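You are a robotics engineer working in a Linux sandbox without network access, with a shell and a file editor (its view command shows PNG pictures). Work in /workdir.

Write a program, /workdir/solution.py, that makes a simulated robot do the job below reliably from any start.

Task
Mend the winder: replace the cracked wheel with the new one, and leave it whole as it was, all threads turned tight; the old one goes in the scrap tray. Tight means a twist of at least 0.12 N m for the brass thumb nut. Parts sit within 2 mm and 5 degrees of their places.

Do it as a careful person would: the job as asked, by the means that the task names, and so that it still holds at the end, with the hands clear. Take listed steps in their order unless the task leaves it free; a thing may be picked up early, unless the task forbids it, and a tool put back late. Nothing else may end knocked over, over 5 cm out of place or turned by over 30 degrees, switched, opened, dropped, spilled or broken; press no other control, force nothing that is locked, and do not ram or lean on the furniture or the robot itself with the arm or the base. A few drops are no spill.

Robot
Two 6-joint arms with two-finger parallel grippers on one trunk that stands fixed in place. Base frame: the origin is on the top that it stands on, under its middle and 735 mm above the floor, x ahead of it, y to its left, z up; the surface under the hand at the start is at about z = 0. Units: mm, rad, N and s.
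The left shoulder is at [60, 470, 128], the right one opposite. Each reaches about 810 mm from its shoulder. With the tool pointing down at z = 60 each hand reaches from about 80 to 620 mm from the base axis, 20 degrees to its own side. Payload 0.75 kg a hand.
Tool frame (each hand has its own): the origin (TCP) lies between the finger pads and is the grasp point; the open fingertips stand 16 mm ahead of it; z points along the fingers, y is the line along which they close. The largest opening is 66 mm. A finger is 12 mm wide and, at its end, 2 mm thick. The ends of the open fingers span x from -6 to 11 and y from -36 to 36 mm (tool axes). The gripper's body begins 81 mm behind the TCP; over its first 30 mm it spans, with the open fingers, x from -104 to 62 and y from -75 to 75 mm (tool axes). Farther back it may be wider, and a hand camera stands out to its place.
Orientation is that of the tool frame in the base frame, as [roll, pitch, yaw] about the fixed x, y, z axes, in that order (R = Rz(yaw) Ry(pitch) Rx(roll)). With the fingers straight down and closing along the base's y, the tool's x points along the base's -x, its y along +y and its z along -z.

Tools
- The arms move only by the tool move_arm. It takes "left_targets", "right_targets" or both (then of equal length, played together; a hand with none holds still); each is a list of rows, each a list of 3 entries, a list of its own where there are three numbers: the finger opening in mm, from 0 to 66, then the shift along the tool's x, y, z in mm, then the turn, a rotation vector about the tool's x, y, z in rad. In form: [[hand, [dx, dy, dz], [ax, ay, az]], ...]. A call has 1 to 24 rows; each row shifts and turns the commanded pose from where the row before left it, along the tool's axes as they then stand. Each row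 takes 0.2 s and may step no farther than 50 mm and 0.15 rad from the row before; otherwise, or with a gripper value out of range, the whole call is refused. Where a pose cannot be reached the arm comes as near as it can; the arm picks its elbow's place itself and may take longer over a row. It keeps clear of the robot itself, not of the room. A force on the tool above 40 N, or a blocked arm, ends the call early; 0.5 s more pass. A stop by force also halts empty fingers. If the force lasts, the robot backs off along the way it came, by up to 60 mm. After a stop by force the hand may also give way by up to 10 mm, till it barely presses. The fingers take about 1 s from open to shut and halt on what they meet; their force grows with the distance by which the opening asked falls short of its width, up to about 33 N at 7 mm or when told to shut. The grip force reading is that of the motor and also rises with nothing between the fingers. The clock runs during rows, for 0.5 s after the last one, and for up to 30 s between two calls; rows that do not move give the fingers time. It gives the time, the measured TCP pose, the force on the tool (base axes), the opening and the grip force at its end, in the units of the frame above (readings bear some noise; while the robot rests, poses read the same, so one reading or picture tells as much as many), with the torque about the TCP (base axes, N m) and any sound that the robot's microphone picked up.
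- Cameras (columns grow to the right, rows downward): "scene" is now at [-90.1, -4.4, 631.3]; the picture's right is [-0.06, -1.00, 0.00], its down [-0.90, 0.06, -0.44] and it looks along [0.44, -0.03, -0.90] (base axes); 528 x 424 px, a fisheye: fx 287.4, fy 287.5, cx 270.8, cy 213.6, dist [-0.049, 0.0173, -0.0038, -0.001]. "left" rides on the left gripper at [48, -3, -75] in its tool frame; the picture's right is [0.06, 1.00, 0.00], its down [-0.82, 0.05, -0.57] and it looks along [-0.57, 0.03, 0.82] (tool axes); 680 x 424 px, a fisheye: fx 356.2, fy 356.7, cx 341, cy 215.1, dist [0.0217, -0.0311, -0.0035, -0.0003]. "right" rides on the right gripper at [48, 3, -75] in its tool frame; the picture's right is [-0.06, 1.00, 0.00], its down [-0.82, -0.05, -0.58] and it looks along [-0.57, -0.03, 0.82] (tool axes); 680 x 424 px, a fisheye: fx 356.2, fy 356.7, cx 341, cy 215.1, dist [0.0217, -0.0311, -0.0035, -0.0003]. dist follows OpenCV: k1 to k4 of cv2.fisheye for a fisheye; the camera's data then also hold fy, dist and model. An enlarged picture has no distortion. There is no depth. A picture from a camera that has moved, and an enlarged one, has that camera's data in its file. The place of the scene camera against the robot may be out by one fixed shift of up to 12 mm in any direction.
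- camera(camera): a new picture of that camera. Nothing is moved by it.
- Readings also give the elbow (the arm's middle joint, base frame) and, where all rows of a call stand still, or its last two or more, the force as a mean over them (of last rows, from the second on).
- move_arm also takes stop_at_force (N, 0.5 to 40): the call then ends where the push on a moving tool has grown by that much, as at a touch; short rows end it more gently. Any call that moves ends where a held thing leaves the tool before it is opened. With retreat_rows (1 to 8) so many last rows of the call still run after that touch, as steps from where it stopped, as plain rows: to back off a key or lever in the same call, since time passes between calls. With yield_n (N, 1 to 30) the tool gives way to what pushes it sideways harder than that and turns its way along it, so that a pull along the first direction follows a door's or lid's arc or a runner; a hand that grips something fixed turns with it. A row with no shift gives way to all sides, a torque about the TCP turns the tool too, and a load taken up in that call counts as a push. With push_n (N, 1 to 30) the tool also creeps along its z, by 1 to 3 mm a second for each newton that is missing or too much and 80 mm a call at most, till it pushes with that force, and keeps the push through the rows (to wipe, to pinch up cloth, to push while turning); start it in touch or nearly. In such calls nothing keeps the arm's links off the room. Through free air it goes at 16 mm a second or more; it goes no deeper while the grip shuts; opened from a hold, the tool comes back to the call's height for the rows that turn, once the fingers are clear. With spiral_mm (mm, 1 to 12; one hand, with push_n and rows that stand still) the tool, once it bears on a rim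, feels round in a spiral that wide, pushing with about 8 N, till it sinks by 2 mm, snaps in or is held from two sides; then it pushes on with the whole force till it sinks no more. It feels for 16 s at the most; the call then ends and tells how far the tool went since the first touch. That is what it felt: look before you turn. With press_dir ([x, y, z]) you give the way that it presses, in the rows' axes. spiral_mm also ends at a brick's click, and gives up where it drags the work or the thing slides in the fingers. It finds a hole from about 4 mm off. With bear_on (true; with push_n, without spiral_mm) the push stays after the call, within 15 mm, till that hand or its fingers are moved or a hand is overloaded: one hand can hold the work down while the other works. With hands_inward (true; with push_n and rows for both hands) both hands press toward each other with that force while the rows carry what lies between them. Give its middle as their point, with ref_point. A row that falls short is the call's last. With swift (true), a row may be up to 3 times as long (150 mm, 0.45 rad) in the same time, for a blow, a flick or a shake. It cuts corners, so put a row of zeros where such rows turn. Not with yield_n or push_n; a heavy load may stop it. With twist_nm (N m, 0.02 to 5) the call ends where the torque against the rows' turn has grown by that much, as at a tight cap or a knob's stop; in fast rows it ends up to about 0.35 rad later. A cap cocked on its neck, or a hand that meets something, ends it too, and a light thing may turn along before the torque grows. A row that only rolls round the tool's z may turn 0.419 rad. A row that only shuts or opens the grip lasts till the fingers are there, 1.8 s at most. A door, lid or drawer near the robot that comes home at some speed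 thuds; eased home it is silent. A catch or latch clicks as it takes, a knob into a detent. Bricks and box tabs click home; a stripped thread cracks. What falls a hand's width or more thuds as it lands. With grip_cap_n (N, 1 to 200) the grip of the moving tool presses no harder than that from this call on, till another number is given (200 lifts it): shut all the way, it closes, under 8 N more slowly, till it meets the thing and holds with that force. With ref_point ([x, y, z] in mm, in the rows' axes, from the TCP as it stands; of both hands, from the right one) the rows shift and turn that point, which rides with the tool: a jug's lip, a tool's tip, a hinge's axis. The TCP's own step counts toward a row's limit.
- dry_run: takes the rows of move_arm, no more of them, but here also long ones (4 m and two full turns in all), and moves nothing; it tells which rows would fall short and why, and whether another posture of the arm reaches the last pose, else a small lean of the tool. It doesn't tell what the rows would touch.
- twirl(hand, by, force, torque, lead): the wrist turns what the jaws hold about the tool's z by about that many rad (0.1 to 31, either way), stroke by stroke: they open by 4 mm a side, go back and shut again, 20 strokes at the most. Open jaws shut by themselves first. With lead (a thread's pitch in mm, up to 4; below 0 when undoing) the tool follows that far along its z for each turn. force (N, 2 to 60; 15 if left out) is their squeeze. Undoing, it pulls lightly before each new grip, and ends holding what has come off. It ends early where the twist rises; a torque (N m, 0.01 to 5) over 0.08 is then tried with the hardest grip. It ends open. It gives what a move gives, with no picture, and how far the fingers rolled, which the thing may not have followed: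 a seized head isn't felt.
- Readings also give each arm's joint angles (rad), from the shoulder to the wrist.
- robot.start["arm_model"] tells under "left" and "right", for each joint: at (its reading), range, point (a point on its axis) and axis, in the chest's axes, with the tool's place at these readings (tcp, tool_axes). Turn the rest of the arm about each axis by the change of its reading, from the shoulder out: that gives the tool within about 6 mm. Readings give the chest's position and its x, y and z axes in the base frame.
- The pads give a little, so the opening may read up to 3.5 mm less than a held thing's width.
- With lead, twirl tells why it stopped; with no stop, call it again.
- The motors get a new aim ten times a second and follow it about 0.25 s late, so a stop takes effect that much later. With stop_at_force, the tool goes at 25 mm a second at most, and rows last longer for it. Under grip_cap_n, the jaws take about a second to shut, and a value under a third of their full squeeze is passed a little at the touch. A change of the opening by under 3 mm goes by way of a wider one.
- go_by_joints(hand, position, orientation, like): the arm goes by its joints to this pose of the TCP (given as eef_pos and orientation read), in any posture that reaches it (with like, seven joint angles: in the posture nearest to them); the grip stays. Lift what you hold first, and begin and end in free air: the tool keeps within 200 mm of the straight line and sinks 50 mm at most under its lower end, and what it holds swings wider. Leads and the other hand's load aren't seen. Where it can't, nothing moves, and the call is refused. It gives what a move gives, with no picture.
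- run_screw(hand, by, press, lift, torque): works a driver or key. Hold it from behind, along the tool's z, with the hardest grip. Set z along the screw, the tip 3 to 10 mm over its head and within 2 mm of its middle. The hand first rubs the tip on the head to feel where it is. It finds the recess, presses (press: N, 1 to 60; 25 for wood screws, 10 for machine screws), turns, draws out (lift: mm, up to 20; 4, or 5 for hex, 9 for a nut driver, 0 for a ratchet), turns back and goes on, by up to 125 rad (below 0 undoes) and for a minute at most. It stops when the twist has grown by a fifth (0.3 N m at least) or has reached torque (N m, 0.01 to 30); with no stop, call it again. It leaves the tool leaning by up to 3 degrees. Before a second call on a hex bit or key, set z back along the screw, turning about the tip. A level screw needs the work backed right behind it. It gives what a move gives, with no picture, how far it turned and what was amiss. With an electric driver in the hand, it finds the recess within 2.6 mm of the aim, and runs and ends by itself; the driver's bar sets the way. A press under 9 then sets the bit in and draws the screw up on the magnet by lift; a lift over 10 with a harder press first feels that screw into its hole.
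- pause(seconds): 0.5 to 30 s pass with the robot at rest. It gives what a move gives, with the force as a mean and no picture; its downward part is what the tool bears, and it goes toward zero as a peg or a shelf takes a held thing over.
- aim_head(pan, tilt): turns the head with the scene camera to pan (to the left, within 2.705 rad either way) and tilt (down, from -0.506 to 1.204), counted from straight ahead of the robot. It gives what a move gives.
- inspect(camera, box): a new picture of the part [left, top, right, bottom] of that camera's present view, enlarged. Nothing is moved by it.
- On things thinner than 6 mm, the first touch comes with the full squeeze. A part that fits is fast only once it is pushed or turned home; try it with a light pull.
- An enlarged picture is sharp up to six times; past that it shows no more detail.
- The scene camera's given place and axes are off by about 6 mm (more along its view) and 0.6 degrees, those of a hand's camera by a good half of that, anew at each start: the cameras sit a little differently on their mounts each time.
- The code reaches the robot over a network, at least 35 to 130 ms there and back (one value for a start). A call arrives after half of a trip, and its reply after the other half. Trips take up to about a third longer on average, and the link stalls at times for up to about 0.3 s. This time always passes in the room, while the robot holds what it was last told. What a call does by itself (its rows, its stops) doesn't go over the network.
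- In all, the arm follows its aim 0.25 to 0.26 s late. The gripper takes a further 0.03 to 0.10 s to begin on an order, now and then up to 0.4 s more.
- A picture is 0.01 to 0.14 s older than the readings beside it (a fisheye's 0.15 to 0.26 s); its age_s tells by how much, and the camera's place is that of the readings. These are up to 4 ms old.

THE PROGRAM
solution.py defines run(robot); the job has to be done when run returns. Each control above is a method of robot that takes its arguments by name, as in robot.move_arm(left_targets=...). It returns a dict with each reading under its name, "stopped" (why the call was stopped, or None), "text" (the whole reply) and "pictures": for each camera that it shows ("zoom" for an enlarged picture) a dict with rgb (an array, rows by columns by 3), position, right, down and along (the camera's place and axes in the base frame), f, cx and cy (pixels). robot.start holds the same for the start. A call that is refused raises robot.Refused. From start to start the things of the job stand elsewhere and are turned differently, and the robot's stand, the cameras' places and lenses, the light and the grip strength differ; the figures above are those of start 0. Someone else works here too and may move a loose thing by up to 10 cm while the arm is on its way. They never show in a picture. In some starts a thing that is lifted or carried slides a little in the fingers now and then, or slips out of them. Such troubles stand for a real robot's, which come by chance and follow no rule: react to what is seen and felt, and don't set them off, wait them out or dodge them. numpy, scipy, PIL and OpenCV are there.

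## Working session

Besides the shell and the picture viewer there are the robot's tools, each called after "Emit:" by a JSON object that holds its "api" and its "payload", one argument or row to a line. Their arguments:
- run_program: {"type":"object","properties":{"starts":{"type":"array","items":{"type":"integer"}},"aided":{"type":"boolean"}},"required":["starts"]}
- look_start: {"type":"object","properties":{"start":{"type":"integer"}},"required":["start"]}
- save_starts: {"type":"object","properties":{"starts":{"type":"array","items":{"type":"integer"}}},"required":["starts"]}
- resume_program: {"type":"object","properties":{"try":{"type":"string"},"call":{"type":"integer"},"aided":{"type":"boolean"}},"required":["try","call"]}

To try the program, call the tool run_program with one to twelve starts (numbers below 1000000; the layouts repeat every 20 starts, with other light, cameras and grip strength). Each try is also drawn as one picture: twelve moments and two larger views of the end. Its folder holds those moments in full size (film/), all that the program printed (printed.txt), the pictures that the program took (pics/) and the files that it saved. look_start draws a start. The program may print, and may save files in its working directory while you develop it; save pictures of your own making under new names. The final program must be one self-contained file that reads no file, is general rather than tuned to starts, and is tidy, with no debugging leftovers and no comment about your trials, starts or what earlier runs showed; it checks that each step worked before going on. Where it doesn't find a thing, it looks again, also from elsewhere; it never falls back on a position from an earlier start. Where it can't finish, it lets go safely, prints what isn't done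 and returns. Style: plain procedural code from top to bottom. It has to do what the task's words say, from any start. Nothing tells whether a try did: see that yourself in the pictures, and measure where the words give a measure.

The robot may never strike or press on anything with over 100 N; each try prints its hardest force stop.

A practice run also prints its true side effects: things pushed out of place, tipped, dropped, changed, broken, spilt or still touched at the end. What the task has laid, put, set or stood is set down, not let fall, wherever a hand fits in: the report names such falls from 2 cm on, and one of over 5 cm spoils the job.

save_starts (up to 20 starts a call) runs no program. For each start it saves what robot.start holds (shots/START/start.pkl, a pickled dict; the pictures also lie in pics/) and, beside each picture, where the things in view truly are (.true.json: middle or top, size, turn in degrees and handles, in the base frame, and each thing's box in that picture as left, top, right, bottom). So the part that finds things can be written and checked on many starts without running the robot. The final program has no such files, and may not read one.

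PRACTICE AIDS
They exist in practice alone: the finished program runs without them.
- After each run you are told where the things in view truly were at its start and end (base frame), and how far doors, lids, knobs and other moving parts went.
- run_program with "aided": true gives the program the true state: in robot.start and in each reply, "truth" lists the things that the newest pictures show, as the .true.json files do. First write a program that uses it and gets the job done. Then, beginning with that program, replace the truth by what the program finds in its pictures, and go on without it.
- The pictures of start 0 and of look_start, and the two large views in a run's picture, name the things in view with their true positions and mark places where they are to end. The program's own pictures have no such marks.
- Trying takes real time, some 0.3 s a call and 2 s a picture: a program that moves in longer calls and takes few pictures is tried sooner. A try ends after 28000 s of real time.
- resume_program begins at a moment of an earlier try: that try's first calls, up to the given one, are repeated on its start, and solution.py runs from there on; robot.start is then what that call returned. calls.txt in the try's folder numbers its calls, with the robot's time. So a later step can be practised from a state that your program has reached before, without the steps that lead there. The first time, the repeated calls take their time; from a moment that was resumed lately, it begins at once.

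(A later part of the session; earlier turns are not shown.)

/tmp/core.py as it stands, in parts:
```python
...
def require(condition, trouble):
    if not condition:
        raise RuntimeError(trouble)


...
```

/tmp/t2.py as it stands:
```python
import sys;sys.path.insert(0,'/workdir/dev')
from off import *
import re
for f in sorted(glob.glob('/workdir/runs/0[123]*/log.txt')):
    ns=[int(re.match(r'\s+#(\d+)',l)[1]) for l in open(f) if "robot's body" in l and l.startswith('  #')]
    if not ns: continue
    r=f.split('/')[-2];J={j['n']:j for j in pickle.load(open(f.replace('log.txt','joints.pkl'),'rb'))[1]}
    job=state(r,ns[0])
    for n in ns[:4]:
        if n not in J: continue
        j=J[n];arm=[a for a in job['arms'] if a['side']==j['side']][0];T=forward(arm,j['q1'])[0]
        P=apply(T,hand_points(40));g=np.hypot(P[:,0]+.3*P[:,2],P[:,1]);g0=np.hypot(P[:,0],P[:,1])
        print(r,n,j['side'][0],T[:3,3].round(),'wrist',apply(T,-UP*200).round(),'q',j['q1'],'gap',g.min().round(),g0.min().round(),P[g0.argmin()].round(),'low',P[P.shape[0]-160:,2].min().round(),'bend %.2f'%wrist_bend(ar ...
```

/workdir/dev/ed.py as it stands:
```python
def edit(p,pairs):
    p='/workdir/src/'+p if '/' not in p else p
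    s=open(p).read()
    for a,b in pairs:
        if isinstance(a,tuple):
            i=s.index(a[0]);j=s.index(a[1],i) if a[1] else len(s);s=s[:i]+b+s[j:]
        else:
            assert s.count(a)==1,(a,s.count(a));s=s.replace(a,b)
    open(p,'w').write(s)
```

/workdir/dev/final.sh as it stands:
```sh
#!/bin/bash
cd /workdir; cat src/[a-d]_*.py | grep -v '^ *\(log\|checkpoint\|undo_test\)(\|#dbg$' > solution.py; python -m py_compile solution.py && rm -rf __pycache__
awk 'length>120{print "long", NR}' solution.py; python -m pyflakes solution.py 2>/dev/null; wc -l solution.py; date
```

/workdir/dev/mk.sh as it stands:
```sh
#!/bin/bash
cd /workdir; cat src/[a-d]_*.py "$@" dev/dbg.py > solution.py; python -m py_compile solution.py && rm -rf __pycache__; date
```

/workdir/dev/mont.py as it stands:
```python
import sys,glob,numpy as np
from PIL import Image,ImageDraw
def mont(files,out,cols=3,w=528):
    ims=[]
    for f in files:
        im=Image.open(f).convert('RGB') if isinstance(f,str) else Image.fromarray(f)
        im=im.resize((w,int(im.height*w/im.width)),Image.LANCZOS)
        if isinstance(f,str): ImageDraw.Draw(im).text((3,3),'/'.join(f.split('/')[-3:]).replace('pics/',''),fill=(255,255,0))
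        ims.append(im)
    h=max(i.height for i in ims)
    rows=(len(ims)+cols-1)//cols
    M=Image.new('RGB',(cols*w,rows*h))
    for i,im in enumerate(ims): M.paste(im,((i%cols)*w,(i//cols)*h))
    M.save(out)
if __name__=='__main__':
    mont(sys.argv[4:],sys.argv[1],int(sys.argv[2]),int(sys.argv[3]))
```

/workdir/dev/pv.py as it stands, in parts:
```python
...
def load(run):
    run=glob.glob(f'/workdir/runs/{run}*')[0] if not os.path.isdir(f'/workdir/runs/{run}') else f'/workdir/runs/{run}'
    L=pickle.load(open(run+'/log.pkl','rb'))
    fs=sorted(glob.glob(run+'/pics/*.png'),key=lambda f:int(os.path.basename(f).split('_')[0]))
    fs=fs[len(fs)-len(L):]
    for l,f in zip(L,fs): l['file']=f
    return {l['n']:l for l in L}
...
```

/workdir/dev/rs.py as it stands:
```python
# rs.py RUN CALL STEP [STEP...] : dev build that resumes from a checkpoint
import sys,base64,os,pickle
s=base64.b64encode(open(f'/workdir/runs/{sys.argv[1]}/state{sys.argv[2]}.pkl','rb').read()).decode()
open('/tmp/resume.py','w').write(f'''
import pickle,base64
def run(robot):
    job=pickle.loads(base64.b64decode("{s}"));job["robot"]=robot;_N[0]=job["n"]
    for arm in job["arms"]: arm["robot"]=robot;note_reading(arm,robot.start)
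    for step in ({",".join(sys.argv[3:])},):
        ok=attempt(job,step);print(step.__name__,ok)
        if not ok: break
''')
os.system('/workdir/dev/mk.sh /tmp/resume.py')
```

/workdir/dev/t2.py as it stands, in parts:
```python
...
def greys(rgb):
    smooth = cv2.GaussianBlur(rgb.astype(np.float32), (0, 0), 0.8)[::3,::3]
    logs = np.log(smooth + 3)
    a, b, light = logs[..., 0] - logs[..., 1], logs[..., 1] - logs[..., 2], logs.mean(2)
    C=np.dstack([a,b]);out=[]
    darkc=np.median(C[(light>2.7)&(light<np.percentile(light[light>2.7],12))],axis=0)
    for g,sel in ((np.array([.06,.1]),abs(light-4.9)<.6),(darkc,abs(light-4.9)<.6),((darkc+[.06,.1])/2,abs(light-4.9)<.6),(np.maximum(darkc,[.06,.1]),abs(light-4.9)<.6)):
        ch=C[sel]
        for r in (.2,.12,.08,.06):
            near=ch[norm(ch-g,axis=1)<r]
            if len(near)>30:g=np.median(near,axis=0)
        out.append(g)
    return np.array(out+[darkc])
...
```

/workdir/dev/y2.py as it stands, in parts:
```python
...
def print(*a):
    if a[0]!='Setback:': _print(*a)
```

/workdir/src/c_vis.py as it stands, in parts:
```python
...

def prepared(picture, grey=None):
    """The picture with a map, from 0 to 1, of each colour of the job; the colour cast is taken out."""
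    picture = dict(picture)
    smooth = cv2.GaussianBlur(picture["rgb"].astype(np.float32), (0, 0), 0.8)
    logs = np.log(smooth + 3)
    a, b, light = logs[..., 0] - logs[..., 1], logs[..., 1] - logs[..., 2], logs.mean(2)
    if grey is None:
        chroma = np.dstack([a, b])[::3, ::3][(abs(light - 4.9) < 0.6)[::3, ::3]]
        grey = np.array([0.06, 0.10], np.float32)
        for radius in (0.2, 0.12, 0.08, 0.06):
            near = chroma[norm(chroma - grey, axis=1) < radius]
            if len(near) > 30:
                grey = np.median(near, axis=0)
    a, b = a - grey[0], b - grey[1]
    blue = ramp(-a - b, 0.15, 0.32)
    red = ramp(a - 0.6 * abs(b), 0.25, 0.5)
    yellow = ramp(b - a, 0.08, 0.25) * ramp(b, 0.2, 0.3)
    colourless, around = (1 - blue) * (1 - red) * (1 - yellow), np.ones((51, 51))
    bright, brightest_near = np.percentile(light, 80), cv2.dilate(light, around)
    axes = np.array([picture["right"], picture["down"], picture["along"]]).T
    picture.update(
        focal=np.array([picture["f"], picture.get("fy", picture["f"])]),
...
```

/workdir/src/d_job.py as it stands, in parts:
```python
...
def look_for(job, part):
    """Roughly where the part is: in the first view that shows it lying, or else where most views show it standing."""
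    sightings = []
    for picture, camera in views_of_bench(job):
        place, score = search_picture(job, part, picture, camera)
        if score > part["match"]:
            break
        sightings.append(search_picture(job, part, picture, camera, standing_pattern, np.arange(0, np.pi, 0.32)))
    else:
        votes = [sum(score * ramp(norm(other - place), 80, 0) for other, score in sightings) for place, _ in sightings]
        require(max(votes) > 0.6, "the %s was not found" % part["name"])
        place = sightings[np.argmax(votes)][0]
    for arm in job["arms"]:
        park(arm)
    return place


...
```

```bash
cd /workdir && python - <<'EOF'
s=open('dev/t2.py').read()
s=s.replace("    darkc=np.median(C[(light>2.7)&(light<np.percentile(light[light>2.7],12))],axis=0)\n","    pl=(light>2.7)&(norm(C-.12,axis=2)<.35)\n    darkc=np.median(C[pl&(light<=np.percentile(light[pl],12))],axis=0)\n")
s=s.replace("((darkc+[.06,.1])/2,","(.8*darkc,")
open('dev/t2.py','w').write(s)
EOF
python dev/t2.py; cat > dev/t3.py <<'EOF'
import pickle,numpy as np
from numpy.linalg import norm
np.set_printoptions(precision=2,suppress=True,linewidth=200)
O=pickle.load(open('/tmp/greys.pkl','rb'))
for r,c,N,G in O:
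    D=norm(G-np.median(G[:,4],axis=0),axis=2)
    if (D[:,:4]>.15).any() or (norm(G[:,0]-G[:,2],axis=1)>.02).any(): print(r,c,len(N),(D>.15).sum(0),np.median(G,axis=0)[[0,2,4]].ravel(),(norm(G[:,0]-G[:,2],axis=1)>.02).sum())
EOF
python dev/t3.py
```

```text
338 93
True 814 >.08 [0 0 0 0 0] >.15 [0 0 0 0 0] >.25 [0 0 0 0 0]
False 8810 >.08 [ 97  13   9  13 198] >.15 [87  0  0  0  1] >.25 [82  0  0  0  0]
015_start2 right 10 [1 0 0 0 0] [0.16 0.19 0.16 0.19 0.2  0.22] 1
023_start151 left 71 [37  0  0  0  0] [0.08 0.18 0.23 0.22 0.27 0.25] 42
026_start214 left 18 [4 0 0 0 0] [0.21 0.23 0.21 0.23 0.26 0.27] 4
034_start243 left 44 [1 0 0 0 0] [0.15 0.18 0.15 0.18 0.19 0.2 ] 1
034_start256 right 30 [0 0 0 0 0] [0.03 0.12 0.03 0.12 0.04 0.14] 1
035_start241 left 53 [0 0 0 0 0] [0.07 0.08 0.07 0.08 0.08 0.08] 1
035_start243 left 41 [1 0 0 0 0] [0.15 0.18 0.15 0.18 0.19 0.2 ] 1
035_start269 left 54 [20  0  0  0  0] [0.22 0.17 0.24 0.2  0.3  0.23] 21
036_start269 left 64 [23  0  0  0  0] [0.22 0.17 0.25 0.22 0.32 0.24] 24
```

```bash
cd /workdir && python - <<'EOF'
import sys
sys.path.insert(0,'dev')
from ed import edit
edit('c_vis.py',[(('''    if grey is None:
        chroma''','''    a, b = a - grey[0]'''),'''    if grey is None:
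        grey = colour_cast(np.dstack([a, b])[::3, ::3], light[::3, ::3])
'''),
('''def prepared(picture, grey=None):''','''def colour_cast(chroma, light):
    """The chroma of the picture's light grey things, sought from that of the robot's black ones."""
    plain = (light > 2.7) & (norm(chroma - 0.12, axis=2) < 0.35)
    require(plain.any(), "the picture shows nothing grey")
    grey = 0.8 * np.median(chroma[plain & (light <= np.percentile(light[plain], 12))], axis=0)
    chroma = chroma[abs(light - 4.9) < 0.6]
    for radius in (0.2, 0.12, 0.08, 0.06):
        near = chroma[norm(chroma - grey, axis=1) < radius]
        if len(near) > 30:
            grey = np.median(near, axis=0)
    return grey


def prepared(picture, grey=None):''')])
edit('d_job.py',[('''        place = sightings[np.argmax(votes)][0]
''','''        visits = [sum(norm((tool - place)[:2, 3]) < 80 for tool in job["failures"]) for place, _ in sightings]
        place = sightings[np.argmax(votes * 0.7 ** np.array(visits))][0]
''')])
s=open('dev/rs.py').read()
s=s.replace('job["robot"]=robot;','job["robot"]=robot;job.setdefault("winder score",0.17);')
open('dev/rs.py','w').write(s)
EOF
sed -n 33,58p src/c_vis.py; python dev/rs.py 035_start269 442 fit_new_wheel
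```

```text
def colour_cast(chroma, light):
    """The chroma of the picture's light grey things, sought from that of the robot's black ones."""
    plain = (light > 2.7) & (norm(chroma - 0.12, axis=2) < 0.35)
    require(plain.any(), "the picture shows nothing grey")
    grey = 0.8 * np.median(chroma[plain & (light <= np.percentile(light[plain], 12))], axis=0)
    chroma = chroma[abs(light - 4.9) < 0.6]
    for radius in (0.2, 0.12, 0.08, 0.06):
        near = chroma[norm(chroma - grey, axis=1) < radius]
        if len(near) > 30:
            grey = np.median(near, axis=0)
    return grey


def prepared(picture, grey=None):
    """The picture with a map, from 0 to 1, of each colour of the job; the colour cast is taken out."""
    picture = dict(picture)
    smooth = cv2.GaussianBlur(picture["rgb"].astype(np.float32), (0, 0), 0.8)
    logs = np.log(smooth + 3)
    a, b, light = logs[..., 0] - logs[..., 1], logs[..., 1] - logs[..., 2], logs.mean(2)
    if grey is None:
        grey = colour_cast(np.dstack([a, b])[::3, ::3], light[::3, ::3])
    a, b = a - grey[0], b - grey[1]
    blue = ramp(-a - b, 0.15, 0.32)
    red = ramp(a - 0.6 * abs(b), 0.25, 0.5)
    yellow = ramp(b - a, 0.08, 0.25) * ramp(b, 0.2, 0.3)
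    colourless, around = (1 - blue) * (1 - red) * (1 - yellow), np.ones((51, 51))
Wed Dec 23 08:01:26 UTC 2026
```

Emit:
{"api": "resume_program", "payload": {
  "try": "035_start269",
  "call": 442,
  "aided": true
}}

```text
start 269: the program ran to its end; ended at 882 s after 183 calls; force stops 0; side effects: none; picture: runs/039_start269/film.png
truly, at the start (base frame, mm): bench winder middle [211.0, 60.0, 51.0], turned -90.0 degrees; new wheel middle [334.0, -22.0, 13.0], turned -105.0 degrees; brass thumb nut middle [203.0, 65.0, 81.0], turned -90.0 degrees; cracked wheel middle [203.0, 65.0, 66.0], turned -90.0 degrees; scrap top [268.0, -125.0, 10.0], turned -87.0 degrees; scrap tray middle [268.0, -125.0, 18.0], turned -87.0 degrees; winder leaflet middle [538.0, 26.0, 133.0], turned -91.0 degrees; winder project board middle [255.0, 49.0, 3.0], turned -87.0 degrees
truly, at the end (base frame, mm): bench winder middle [210.0, 60.0, 51.0], turned -91.0 degrees; new wheel middle [202.0, 65.0, 66.0], turned 117.0 degrees; brass thumb nut middle [182.0, 126.0, 62.0], turned -75.0 degrees; cracked wheel middle [274.0, -122.0, 17.0], turned -101.0 degrees; scrap top [269.0, -126.0, 10.0], turned -87.0 degrees; winder project board middle [255.0, 49.0, 3.0], turned -87.0 degrees; scrap tray middle [269.0, -126.0, 18.0], turned -87.0 degrees; winder leaflet middle [538.0, 26.0, 133.0], turned -91.0 degrees
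fit_new_wheel True
```

```bash
cd /workdir && python dev/rs.py 035_start249 358 scrap_old_wheel
```

```text
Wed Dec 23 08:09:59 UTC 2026
```

Emit:
{"api": "resume_program", "payload": {
  "try": "035_start249",
  "call": 358,
  "aided": true
}}

```text
start 249: the program ran to its end; ended at 529 s after 49 calls; force stops 0; side effects: none; picture: runs/040_start249/film.png
truly, at the start (base frame, mm): bench winder middle [211.0, 60.0, 51.0], turned -90.0 degrees; new wheel middle [334.0, -22.0, 13.0], turned -105.0 degrees; brass thumb nut middle [203.0, 65.0, 81.0], turned -90.0 degrees; cracked wheel middle [203.0, 65.0, 66.0], turned -90.0 degrees; scrap top [268.0, -125.0, 10.0], turned -87.0 degrees; scrap tray middle [268.0, -125.0, 18.0], turned -87.0 degrees; winder project board middle [255.0, 50.0, 3.0], turned -87.0 degrees; winder leaflet middle [538.0, 26.0, 133.0], turned -91.0 degrees
truly, at the end (base frame, mm): bench winder middle [210.0, 60.0, 51.0], turned -90.0 degrees; new wheel middle [334.0, -22.0, 13.0], turned -105.0 degrees; brass thumb nut middle [183.0, 125.0, 62.0], turned 156.0 degrees; cracked wheel middle [270.0, -124.0, 17.0], turned -5.0 degrees; scrap top [268.0, -125.0, 10.0], turned -87.0 degrees; scrap tray middle [268.0, -125.0, 18.0], turned -87.0 degrees; winder project board middle [255.0, 50.0, 3.0], turned -87.0 degrees; winder leaflet middle [538.0, 26.0, 133.0], turned -91.0 degrees
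scrap_old_wheel True
```

```bash
cd /workdir && dev/final.sh && cp solution.py old/final_041.py && cp -r src old/src_041 && grep -n "log(\|checkpoint\|truth\|open(\|pickle\|dbg" solution.py
```

```text
1473 solution.py
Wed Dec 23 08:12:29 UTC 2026
386:    logs = np.log(smooth + 3)
```

Emit:
{"api": "run_program", "payload": {
  "starts": [2000,2001,2002,2003,2004,2005,2006,2007,2008,2009]
}}

```text
start 2000: the program ran to its end; ended at 454 s after 411 calls; force stops 0; side effects: none; picture: runs/041_start2000/film.png
truly, at the start (base frame, mm): bench winder middle [283.0, 26.0, 51.0], turned -97.0 degrees; new wheel middle [173.0, 24.0, 13.0], turned 79.0 degrees; brass thumb nut middle [275.0, 32.0, 81.0], turned -97.0 degrees; cracked wheel middle [275.0, 32.0, 66.0], turned -97.0 degrees; scrap top [333.0, 209.0, 10.0], turned -169.0 degrees; scrap tray middle [333.0, 209.0, 18.0], turned -169.0 degrees; winder leaflet middle [528.0, 82.0, 133.0], turned -87.0 degrees; winder project board middle [251.0, 50.0, 3.0], turned -91.0 degrees
truly, at the end (base frame, mm): bench winder middle [278.0, 32.0, 51.0], turned -99.0 degrees; new wheel middle [271.0, 38.0, 66.0], turned 49.0 degrees; brass thumb nut middle [271.0, 38.0, 81.0], turned -141.0 degrees; cracked wheel middle [336.0, 202.0, 17.0], turned -43.0 degrees; scrap top [333.0, 209.0, 10.0], turned -169.0 degrees; scrap tray middle [333.0, 209.0, 18.0], turned -169.0 degrees; winder leaflet middle [528.0, 82.0, 133.0], turned -87.0 degrees; winder project board middle [251.0, 50.0, 3.0], turned -91.0 degrees
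The winder is mended, its nut tight with about 0.23 N m.

start 2001: the program ran to its end; ended at 466 s after 418 calls; force stops 0; side effects: none; picture: runs/041_start2001/film.png
truly, at the start (base frame, mm): bench winder middle [276.0, 3.0, 51.0], turned -83.0 degrees; new wheel middle [136.0, 209.0, 13.0], turned -126.0 degrees; brass thumb nut middle [268.0, 7.0, 81.0], turned -83.0 degrees; cracked wheel middle [268.0, 7.0, 66.0], turned -83.0 degrees; scrap top [227.0, -182.0, 10.0], turned -91.0 degrees; scrap tray middle [227.0, -182.0, 18.0], turned -91.0 degrees; winder leaflet middle [486.0, -12.0, 133.0], turned -89.0 degrees; winder project board middle [224.0, -6.0, 3.0], turned -91.0 degrees
truly, at the end (base frame, mm): bench winder middle [271.0, 12.0, 51.0], turned -83.0 degrees; new wheel middle [262.0, 16.0, 66.0], turned -121.0 degrees; brass thumb nut middle [262.0, 16.0, 81.0], turned -44.0 degrees; cracked wheel middle [220.0, -184.0, 17.0], turned -41.0 degrees; scrap top [226.0, -182.0, 10.0], turned -91.0 degrees; scrap tray middle [226.0, -182.0, 18.0], turned -91.0 degrees; winder leaflet middle [486.0, -12.0, 133.0], turned -89.0 degrees; winder project board middle [224.0, -6.0, 3.0], turned -91.0 degrees
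The winder is mended, its nut tight with about 0.26 N m.

start 2002: the program ran to its end; ended at 732 s after 499 calls; force stops 0; side effects: sw nut on the floor; picture: runs/041_start2002/film.png
truly, at the start (base frame, mm): bench winder middle [218.0, -11.0, 51.0], turned -118.0 degrees; new wheel middle [195.0, 179.0, 13.0], turned -36.0 degrees; brass thumb nut middle [214.0, -3.0, 81.0], turned -118.0 degrees; cracked wheel middle [214.0, -3.0, 66.0], turned -118.0 degrees; scrap top [240.0, -197.0, 10.0], turned -97.0 degrees; winder project board middle [255.0, -23.0, 3.0], turned -97.0 degrees; scrap tray middle [240.0, -197.0, 18.0], turned -97.0 degrees; winder leaflet middle [543.0, -78.0, 133.0], turned -90.0 degrees
truly, at the end (base frame, mm): bench winder middle [216.0, -13.0, 51.0], turned -116.0 degrees; new wheel middle [195.0, 179.0, 13.0], turned -36.0 degrees; cracked wheel middle [211.0, -5.0, 66.0], turned -116.0 degrees; scrap top [240.0, -197.0, 10.0], turned -97.0 degrees; scrap tray middle [240.0, -197.0, 18.0], turned -97.0 degrees; winder leaflet middle [543.0, -78.0, 133.0], turned -90.0 degrees; winder project board middle [255.0, -23.0, 3.0], turned -97.0 degrees
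Setback: stopped in row 11 (right hand): the held thing left the tool; the commanded pose is now the measured one
Setback: the thumb nut is not where it was expected
Setback: the thumb nut is not where it was expected
Setback: the thumb nut is not where it was expected
Setback: the thumb nut is not where it was expected
Setback: the thumb nut is not where it was expected
Setback: the thumb nut is not where it was expected
Setback: the thumb nut is not where it was expected
Setback: the thumb nut is not where it was expected
Not done: take the thumb nut off
Not done: lay the cracked wheel in the scrap tray
Not done: seat the new wheel
Not done: put the thumb nut back and turn it tight
Not done: check the scrap tray

start 2003: the program ran to its end; ended at 444 s after 403 calls; force stops 0; side effects: none; picture: runs/041_start2003/film.png
truly, at the start (base frame, mm): bench winder middle [186.0, 9.0, 51.0], turned -71.0 degrees; new wheel middle [171.0, 191.0, 13.0], turned 50.0 degrees; brass thumb nut middle [177.0, 11.0, 81.0], turned -71.0 degrees; cracked wheel middle [177.0, 11.0, 66.0], turned -71.0 degrees; scrap top [209.0, -172.0, 10.0], turned -90.0 degrees; winder leaflet middle [474.0, -80.0, 133.0], turned -86.0 degrees; scrap tray middle [209.0, -172.0, 18.0], turned -90.0 degrees; winder project board middle [205.0, 3.0, 3.0], turned -90.0 degrees
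truly, at the end (base frame, mm): bench winder middle [178.0, 14.0, 51.0], turned -77.0 degrees; new wheel middle [169.0, 17.0, 66.0], turned 42.0 degrees; brass thumb nut middle [169.0, 17.0, 81.0], turned -27.0 degrees; cracked wheel middle [206.0, -170.0, 17.0], turned -28.0 degrees; scrap top [209.0, -172.0, 10.0], turned -90.0 degrees; winder leaflet middle [474.0, -80.0, 133.0], turned -86.0 degrees; scrap tray middle [209.0, -172.0, 18.0], turned -90.0 degrees; winder project board middle [205.0, 3.0, 3.0], turned -90.0 degrees
The winder is mended, its nut tight with about 0.32 N m.

start 2004: the program ran to its end; ended at 450 s after 414 calls; force stops 0; side effects: none; picture: runs/041_start2004/film.png
truly, at the start (base frame, mm): bench winder middle [303.0, 17.0, 51.0], turned -56.0 degrees; new wheel middle [361.0, 215.0, 13.0], turned -109.0 degrees; brass thumb nut middle [294.0, 16.0, 81.0], turned -56.0 degrees; cracked wheel middle [294.0, 16.0, 66.0], turned -56.0 degrees; scrap top [302.0, -182.0, 10.0], turned -91.0 degrees; scrap tray middle [302.0, -182.0, 18.0], turned -91.0 degrees; winder project board middle [299.0, -7.0, 3.0], turned -91.0 degrees; winder leaflet middle [559.0, 7.0, 133.0], turned -89.0 degrees
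truly, at the end (base frame, mm): bench winder middle [295.0, 23.0, 51.0], turned -62.0 degrees; new wheel middle [286.0, 24.0, 66.0], turned -139.0 degrees; brass thumb nut middle [286.0, 24.0, 81.0], turned -13.0 degrees; cracked wheel middle [297.0, -182.0, 17.0], turned -33.0 degrees; scrap top [304.0, -181.0, 10.0], turned -91.0 degrees; scrap tray middle [304.0, -181.0, 18.0], turned -91.0 degrees; winder project board middle [299.0, -7.0, 3.0], turned -91.0 degrees; winder leaflet middle [559.0, 7.0, 133.0], turned -89.0 degrees
The winder is mended, its nut tight with about 0.29 N m.

start 2005: the program ran to its end; ended at 470 s after 391 calls; force stops 0; side effects: none; picture: runs/041_start2005/film.png
truly, at the start (base frame, mm): bench winder middle [280.0, -15.0, 51.0], turned -75.0 degrees; new wheel middle [317.0, 186.0, 13.0], turned 75.0 degrees; brass thumb nut middle [271.0, -12.0, 81.0], turned -75.0 degrees; cracked wheel middle [271.0, -12.0, 66.0], turned -75.0 degrees; scrap top [295.0, -182.0, 10.0], turned -92.0 degrees; scrap tray middle [295.0, -182.0, 18.0], turned -92.0 degrees; winder project board middle [297.0, -7.0, 3.0], turned -92.0 degrees; winder leaflet middle [584.0, 9.0, 133.0], turned -87.0 degrees
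truly, at the end (base frame, mm): bench winder middle [278.0, -6.0, 51.0], turned -76.0 degrees; new wheel middle [269.0, -3.0, 66.0], turned 51.0 degrees; brass thumb nut middle [269.0, -3.0, 81.0], turned -44.0 degrees; cracked wheel middle [296.0, -179.0, 17.0], turned -40.0 degrees; scrap top [299.0, -179.0, 10.0], turned -92.0 degrees; scrap tray middle [299.0, -179.0, 18.0], turned -92.0 degrees; winder project board middle [297.0, -7.0, 3.0], turned -92.0 degrees; winder leaflet middle [584.0, 9.0, 133.0], turned -87.0 degrees
The winder is mended, its nut tight with about 0.22 N m.

start 2006: the program ran to its end; ended at 463 s after 414 calls; force stops 0; side effects: none; picture: runs/041_start2006/film.png
truly, at the start (base frame, mm): bench winder middle [285.0, -11.0, 51.0], turned -65.0 degrees; new wheel middle [303.0, 169.0, 13.0], turned 129.0 degrees; brass thumb nut middle [276.0, -10.0, 81.0], turned -65.0 degrees; cracked wheel middle [276.0, -10.0, 66.0], turned -65.0 degrees; scrap top [270.0, -217.0, 10.0], turned -84.0 degrees; scrap tray middle [270.0, -217.0, 18.0], turned -84.0 degrees; winder leaflet middle [534.0, -98.0, 133.0], turned -88.0 degrees; winder project board middle [247.0, -43.0, 3.0], turned -84.0 degrees
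truly, at the end (base frame, mm): bench winder middle [269.0, 5.0, 51.0], turned -73.0 degrees; new wheel middle [260.0, 7.0, 66.0], turned 107.0 degrees; brass thumb nut middle [260.0, 8.0, 81.0], turned -102.0 degrees; cracked wheel middle [269.0, -211.0, 17.0], turned -30.0 degrees; scrap top [271.0, -216.0, 10.0], turned -84.0 degrees; scrap tray middle [271.0, -216.0, 18.0], turned -84.0 degrees; winder leaflet middle [534.0, -98.0, 133.0], turned -88.0 degrees; winder project board middle [247.0, -43.0, 3.0], turned -84.0 degrees
The winder is mended, its nut tight with about 0.25 N m.

start 2007: the program ran to its end; ended at 439 s after 387 calls; force stops 0; side effects: none; picture: runs/041_start2007/film.png
truly, at the start (base frame, mm): bench winder middle [231.0, 87.0, 51.0], turned -88.0 degrees; new wheel middle [344.0, 94.0, 13.0], turned -100.0 degrees; brass thumb nut middle [222.0, 91.0, 81.0], turned -88.0 degrees; cracked wheel middle [222.0, 91.0, 66.0], turned -88.0 degrees; scrap top [281.0, -96.0, 10.0], turned -84.0 degrees; scrap tray middle [281.0, -96.0, 18.0], turned -84.0 degrees; winder project board middle [257.0, 78.0, 3.0], turned -84.0 degrees; winder leaflet middle [539.0, 65.0, 133.0], turned -89.0 degrees
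truly, at the end (base frame, mm): bench winder middle [225.0, 96.0, 51.0], turned -95.0 degrees; new wheel middle [218.0, 102.0, 66.0], turned -120.0 degrees; brass thumb nut middle [218.0, 102.0, 81.0], turned -141.0 degrees; cracked wheel middle [279.0, -103.0, 17.0], turned 51.0 degrees; scrap top [281.0, -95.0, 10.0], turned -84.0 degrees; scrap tray middle [281.0, -95.0, 18.0], turned -84.0 degrees; winder project board middle [256.0, 78.0, 3.0], turned -84.0 degrees; winder leaflet middle [539.0, 65.0, 133.0], turned -89.0 degrees
The winder is mended, its nut tight with about 0.24 N m.

start 2008: the program ran to its end; ended at 547 s after 502 calls; force stops 0; side effects: none; picture: runs/041_start2008/film.png
truly, at the start (base frame, mm): bench winder middle [211.0, 18.0, 51.0], turned -97.0 degrees; new wheel middle [336.0, -24.0, 13.0], turned 28.0 degrees; brass thumb nut middle [204.0, 24.0, 81.0], turned -97.0 degrees; cracked wheel middle [204.0, 24.0, 66.0], turned -97.0 degrees; scrap top [245.0, -133.0, 10.0], turned -95.0 degrees; scrap tray middle [245.0, -133.0, 18.0], turned -95.0 degrees; winder project board middle [256.0, 41.0, 3.0], turned -95.0 degrees; winder leaflet middle [534.0, 19.0, 133.0], turned -90.0 degrees
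truly, at the end (base frame, mm): bench winder middle [202.0, 16.0, 51.0], turned -93.0 degrees; new wheel middle [194.0, 21.0, 66.0], turned 14.0 degrees; brass thumb nut middle [194.0, 21.0, 81.0], turned 179.0 degrees; cracked wheel middle [246.0, -138.0, 17.0], turned -53.0 degrees; scrap top [246.0, -133.0, 10.0], turned -95.0 degrees; scrap tray middle [246.0, -133.0, 18.0], turned -95.0 degrees; winder project board middle [256.0, 42.0, 3.0], turned -95.0 degrees; winder leaflet middle [534.0, 19.0, 133.0], turned -90.0 degrees
Setback: stopped in row 3 (left hand): the held thing left the tool; the commanded pose is now the measured one
Setback: stopped in row 5 (left hand): the held thing left the tool; the commanded pose is now the measured one
The winder is mended, its nut tight with about 0.24 N m.

start 2009: the program ran to its end; ended at 452 s after 400 calls; force stops 0; side effects: none; picture: runs/041_start2009/film.png
truly, at the start (base frame, mm): bench winder middle [211.0, 60.0, 51.0], turned -90.0 degrees; new wheel middle [334.0, -22.0, 13.0], turned -105.0 degrees; brass thumb nut middle [203.0, 65.0, 81.0], turned -90.0 degrees; cracked wheel middle [203.0, 65.0, 66.0], turned -90.0 degrees; scrap top [268.0, -125.0, 10.0], turned -87.0 degrees; winder project board middle [255.0, 50.0, 3.0], turned -87.0 degrees; scrap tray middle [268.0, -125.0, 18.0], turned -87.0 degrees; winder leaflet middle [538.0, 26.0, 133.0], turned -91.0 degrees
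truly, at the end (base frame, mm): bench winder middle [210.0, 65.0, 51.0], turned -92.0 degrees; new wheel middle [202.0, 70.0, 66.0], turned -116.0 degrees; brass thumb nut middle [202.0, 70.0, 81.0], turned -108.0 degrees; cracked wheel middle [265.0, -124.0, 17.0], turned -43.0 degrees; scrap top [268.0, -125.0, 10.0], turned -87.0 degrees; scrap tray middle [268.0, -125.0, 18.0], turned -87.0 degrees; winder project board middle [255.0, 50.0, 3.0], turned -87.0 degrees; winder leaflet middle [538.0, 26.0, 133.0], turned -91.0 degrees
The winder is mended, its nut tight with about 0.30 N m.
```

```bash
cd /workdir && d=runs/041_start2002; ls $d; n=$(grep -n "left the tool" $d/calls.txt | head -1 | cut -d: -f1); echo n=$n; head -3 $d/calls.txt | cut -c1-200; grep -n "aim_head" $d/calls.txt | head -5 | cut -c1-100; ls $d/pics | sed -n 50,100p | tr '\n' ' '
```

```text
calls.txt
film
film.png
pics
printed.txt
solution.py
n=
1 2.4 s move_arm
2 3.2 s move_arm
3 5.8 s move_arm
5:5 7.9 s aim_head
12:12 12.9 s aim_head
136:136 153.2 s aim_head
139:139 156.8 s aim_head
142:142 159.7 s aim_head
062_right.png 063_zoom.json 063_zoom.png 071_right.json 071_right.png 072_zoom.json 072_zoom.png 076_right.json 076_right.png 077_zoom.json 077_zoom.png 085_right.json 085_right.png 086_zoom.json 086_zoom.png 087_right.json 087_right.png 088_zoom.json 088_zoom.png 104_right.json 104_right.png 105_zoom.json 105_zoom.png 106_right.json 106_right.png 107_zoom.json 107_zoom.png 118_right.json 118_right.png 119_zoom.json 119_zoom.png 123_right.json 123_right.png 124_zoom.json 124_zoom.png 131_right.json 131_right.png 132_zoom.json 132_zoom.png 136_right.json 136_right.png 138_zoom.json 138_zoom.png 142_right.json 142_right.png 143_zoom.json 143_zoom.png 146_right.json 146_right.png 147_zoom.json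 147_zoom.png 
```

View /workdir/runs/041_start2002/film.png

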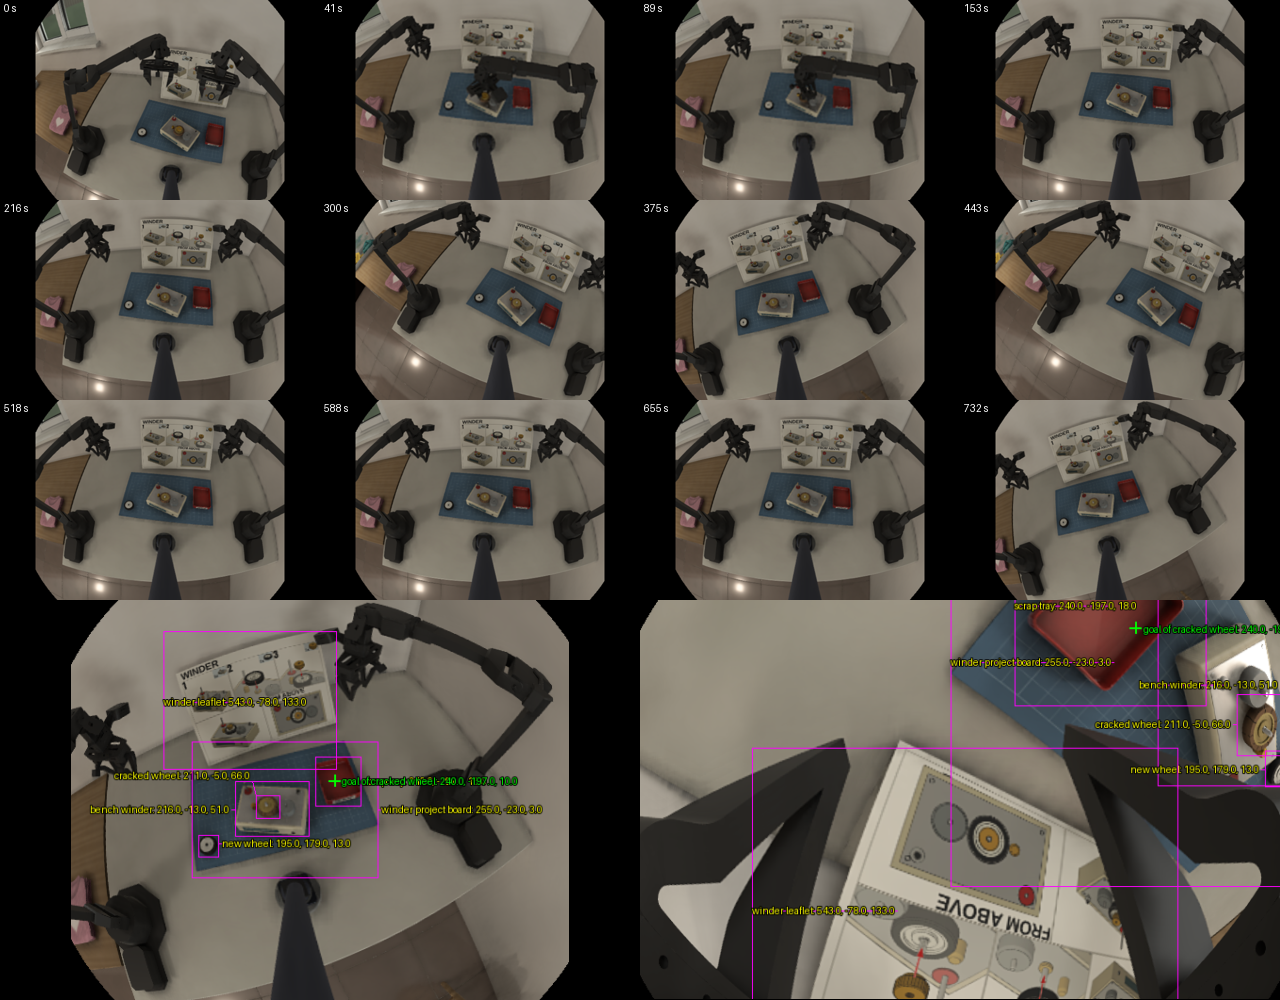

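```bash
cd /workdir && d=runs/041_start2002; sed -n 114,136p $d/calls.txt | tr '\n' ';'; echo; ls $d/pics | grep png | sort -n | sed -n 52,75p | tr '\n' ' '; python - <<'EOF'
import sys,glob,os,cv2
sys.path.insert(0,'dev')
from mont import mont
F=sorted(glob.glob('runs/041_start2002/pics/*.png'),key=lambda f:int(os.path.basename(f).split('_')[0]))
S=[i for i,f in enumerate(F) if 'scene' in f and i>30][0]
sel=[f for f in F[:S] if 'right' in f][-3:];print(sel)
mont([cv2.imread(f)[...,::-1].copy() for f in sel],'/workdir/pics/a.png',3,440)
EOF
```

```text
114 125.7 s move_arm;115 126.8 s move_arm;116 127.6 s move_arm;117 127.7 s camera;118 127.9 s inspect;119 129.2 s move_arm;120 132.4 s move_arm;121 134.0 s move_arm;122 134.1 s camera;123 134.3 s inspect;124 135.9 s move_arm;125 136.0 s camera;126 136.2 s inspect;127 137.1 s move_arm;128 138.2 s move_arm;129 140.8 s move_arm;130 141.9 s move_arm;131 143.7 s move_arm;132 144.5 s move_arm;133 149.9 s move_arm;134 151.3 s move_arm;135 152.1 s move_arm;136 153.2 s aim_head;
161_zoom.png 163_scene.png 164_zoom.png 166_scene.png 167_zoom.png 170_left.png 174_left.png 177_left.png 181_left.png 184_left.png 190_right.png 193_right.png 198_left.png 199_zoom.png 200_left.png 205_scene.png 206_zoom.png 208_scene.png 209_zoom.png 211_scene.png 212_zoom.png 215_left.png 218_left.png 222_left.png ['runs/041_start2002/pics/136_right.png', 'runs/041_start2002/pics/142_right.png', 'runs/041_start2002/pics/146_right.png']
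```

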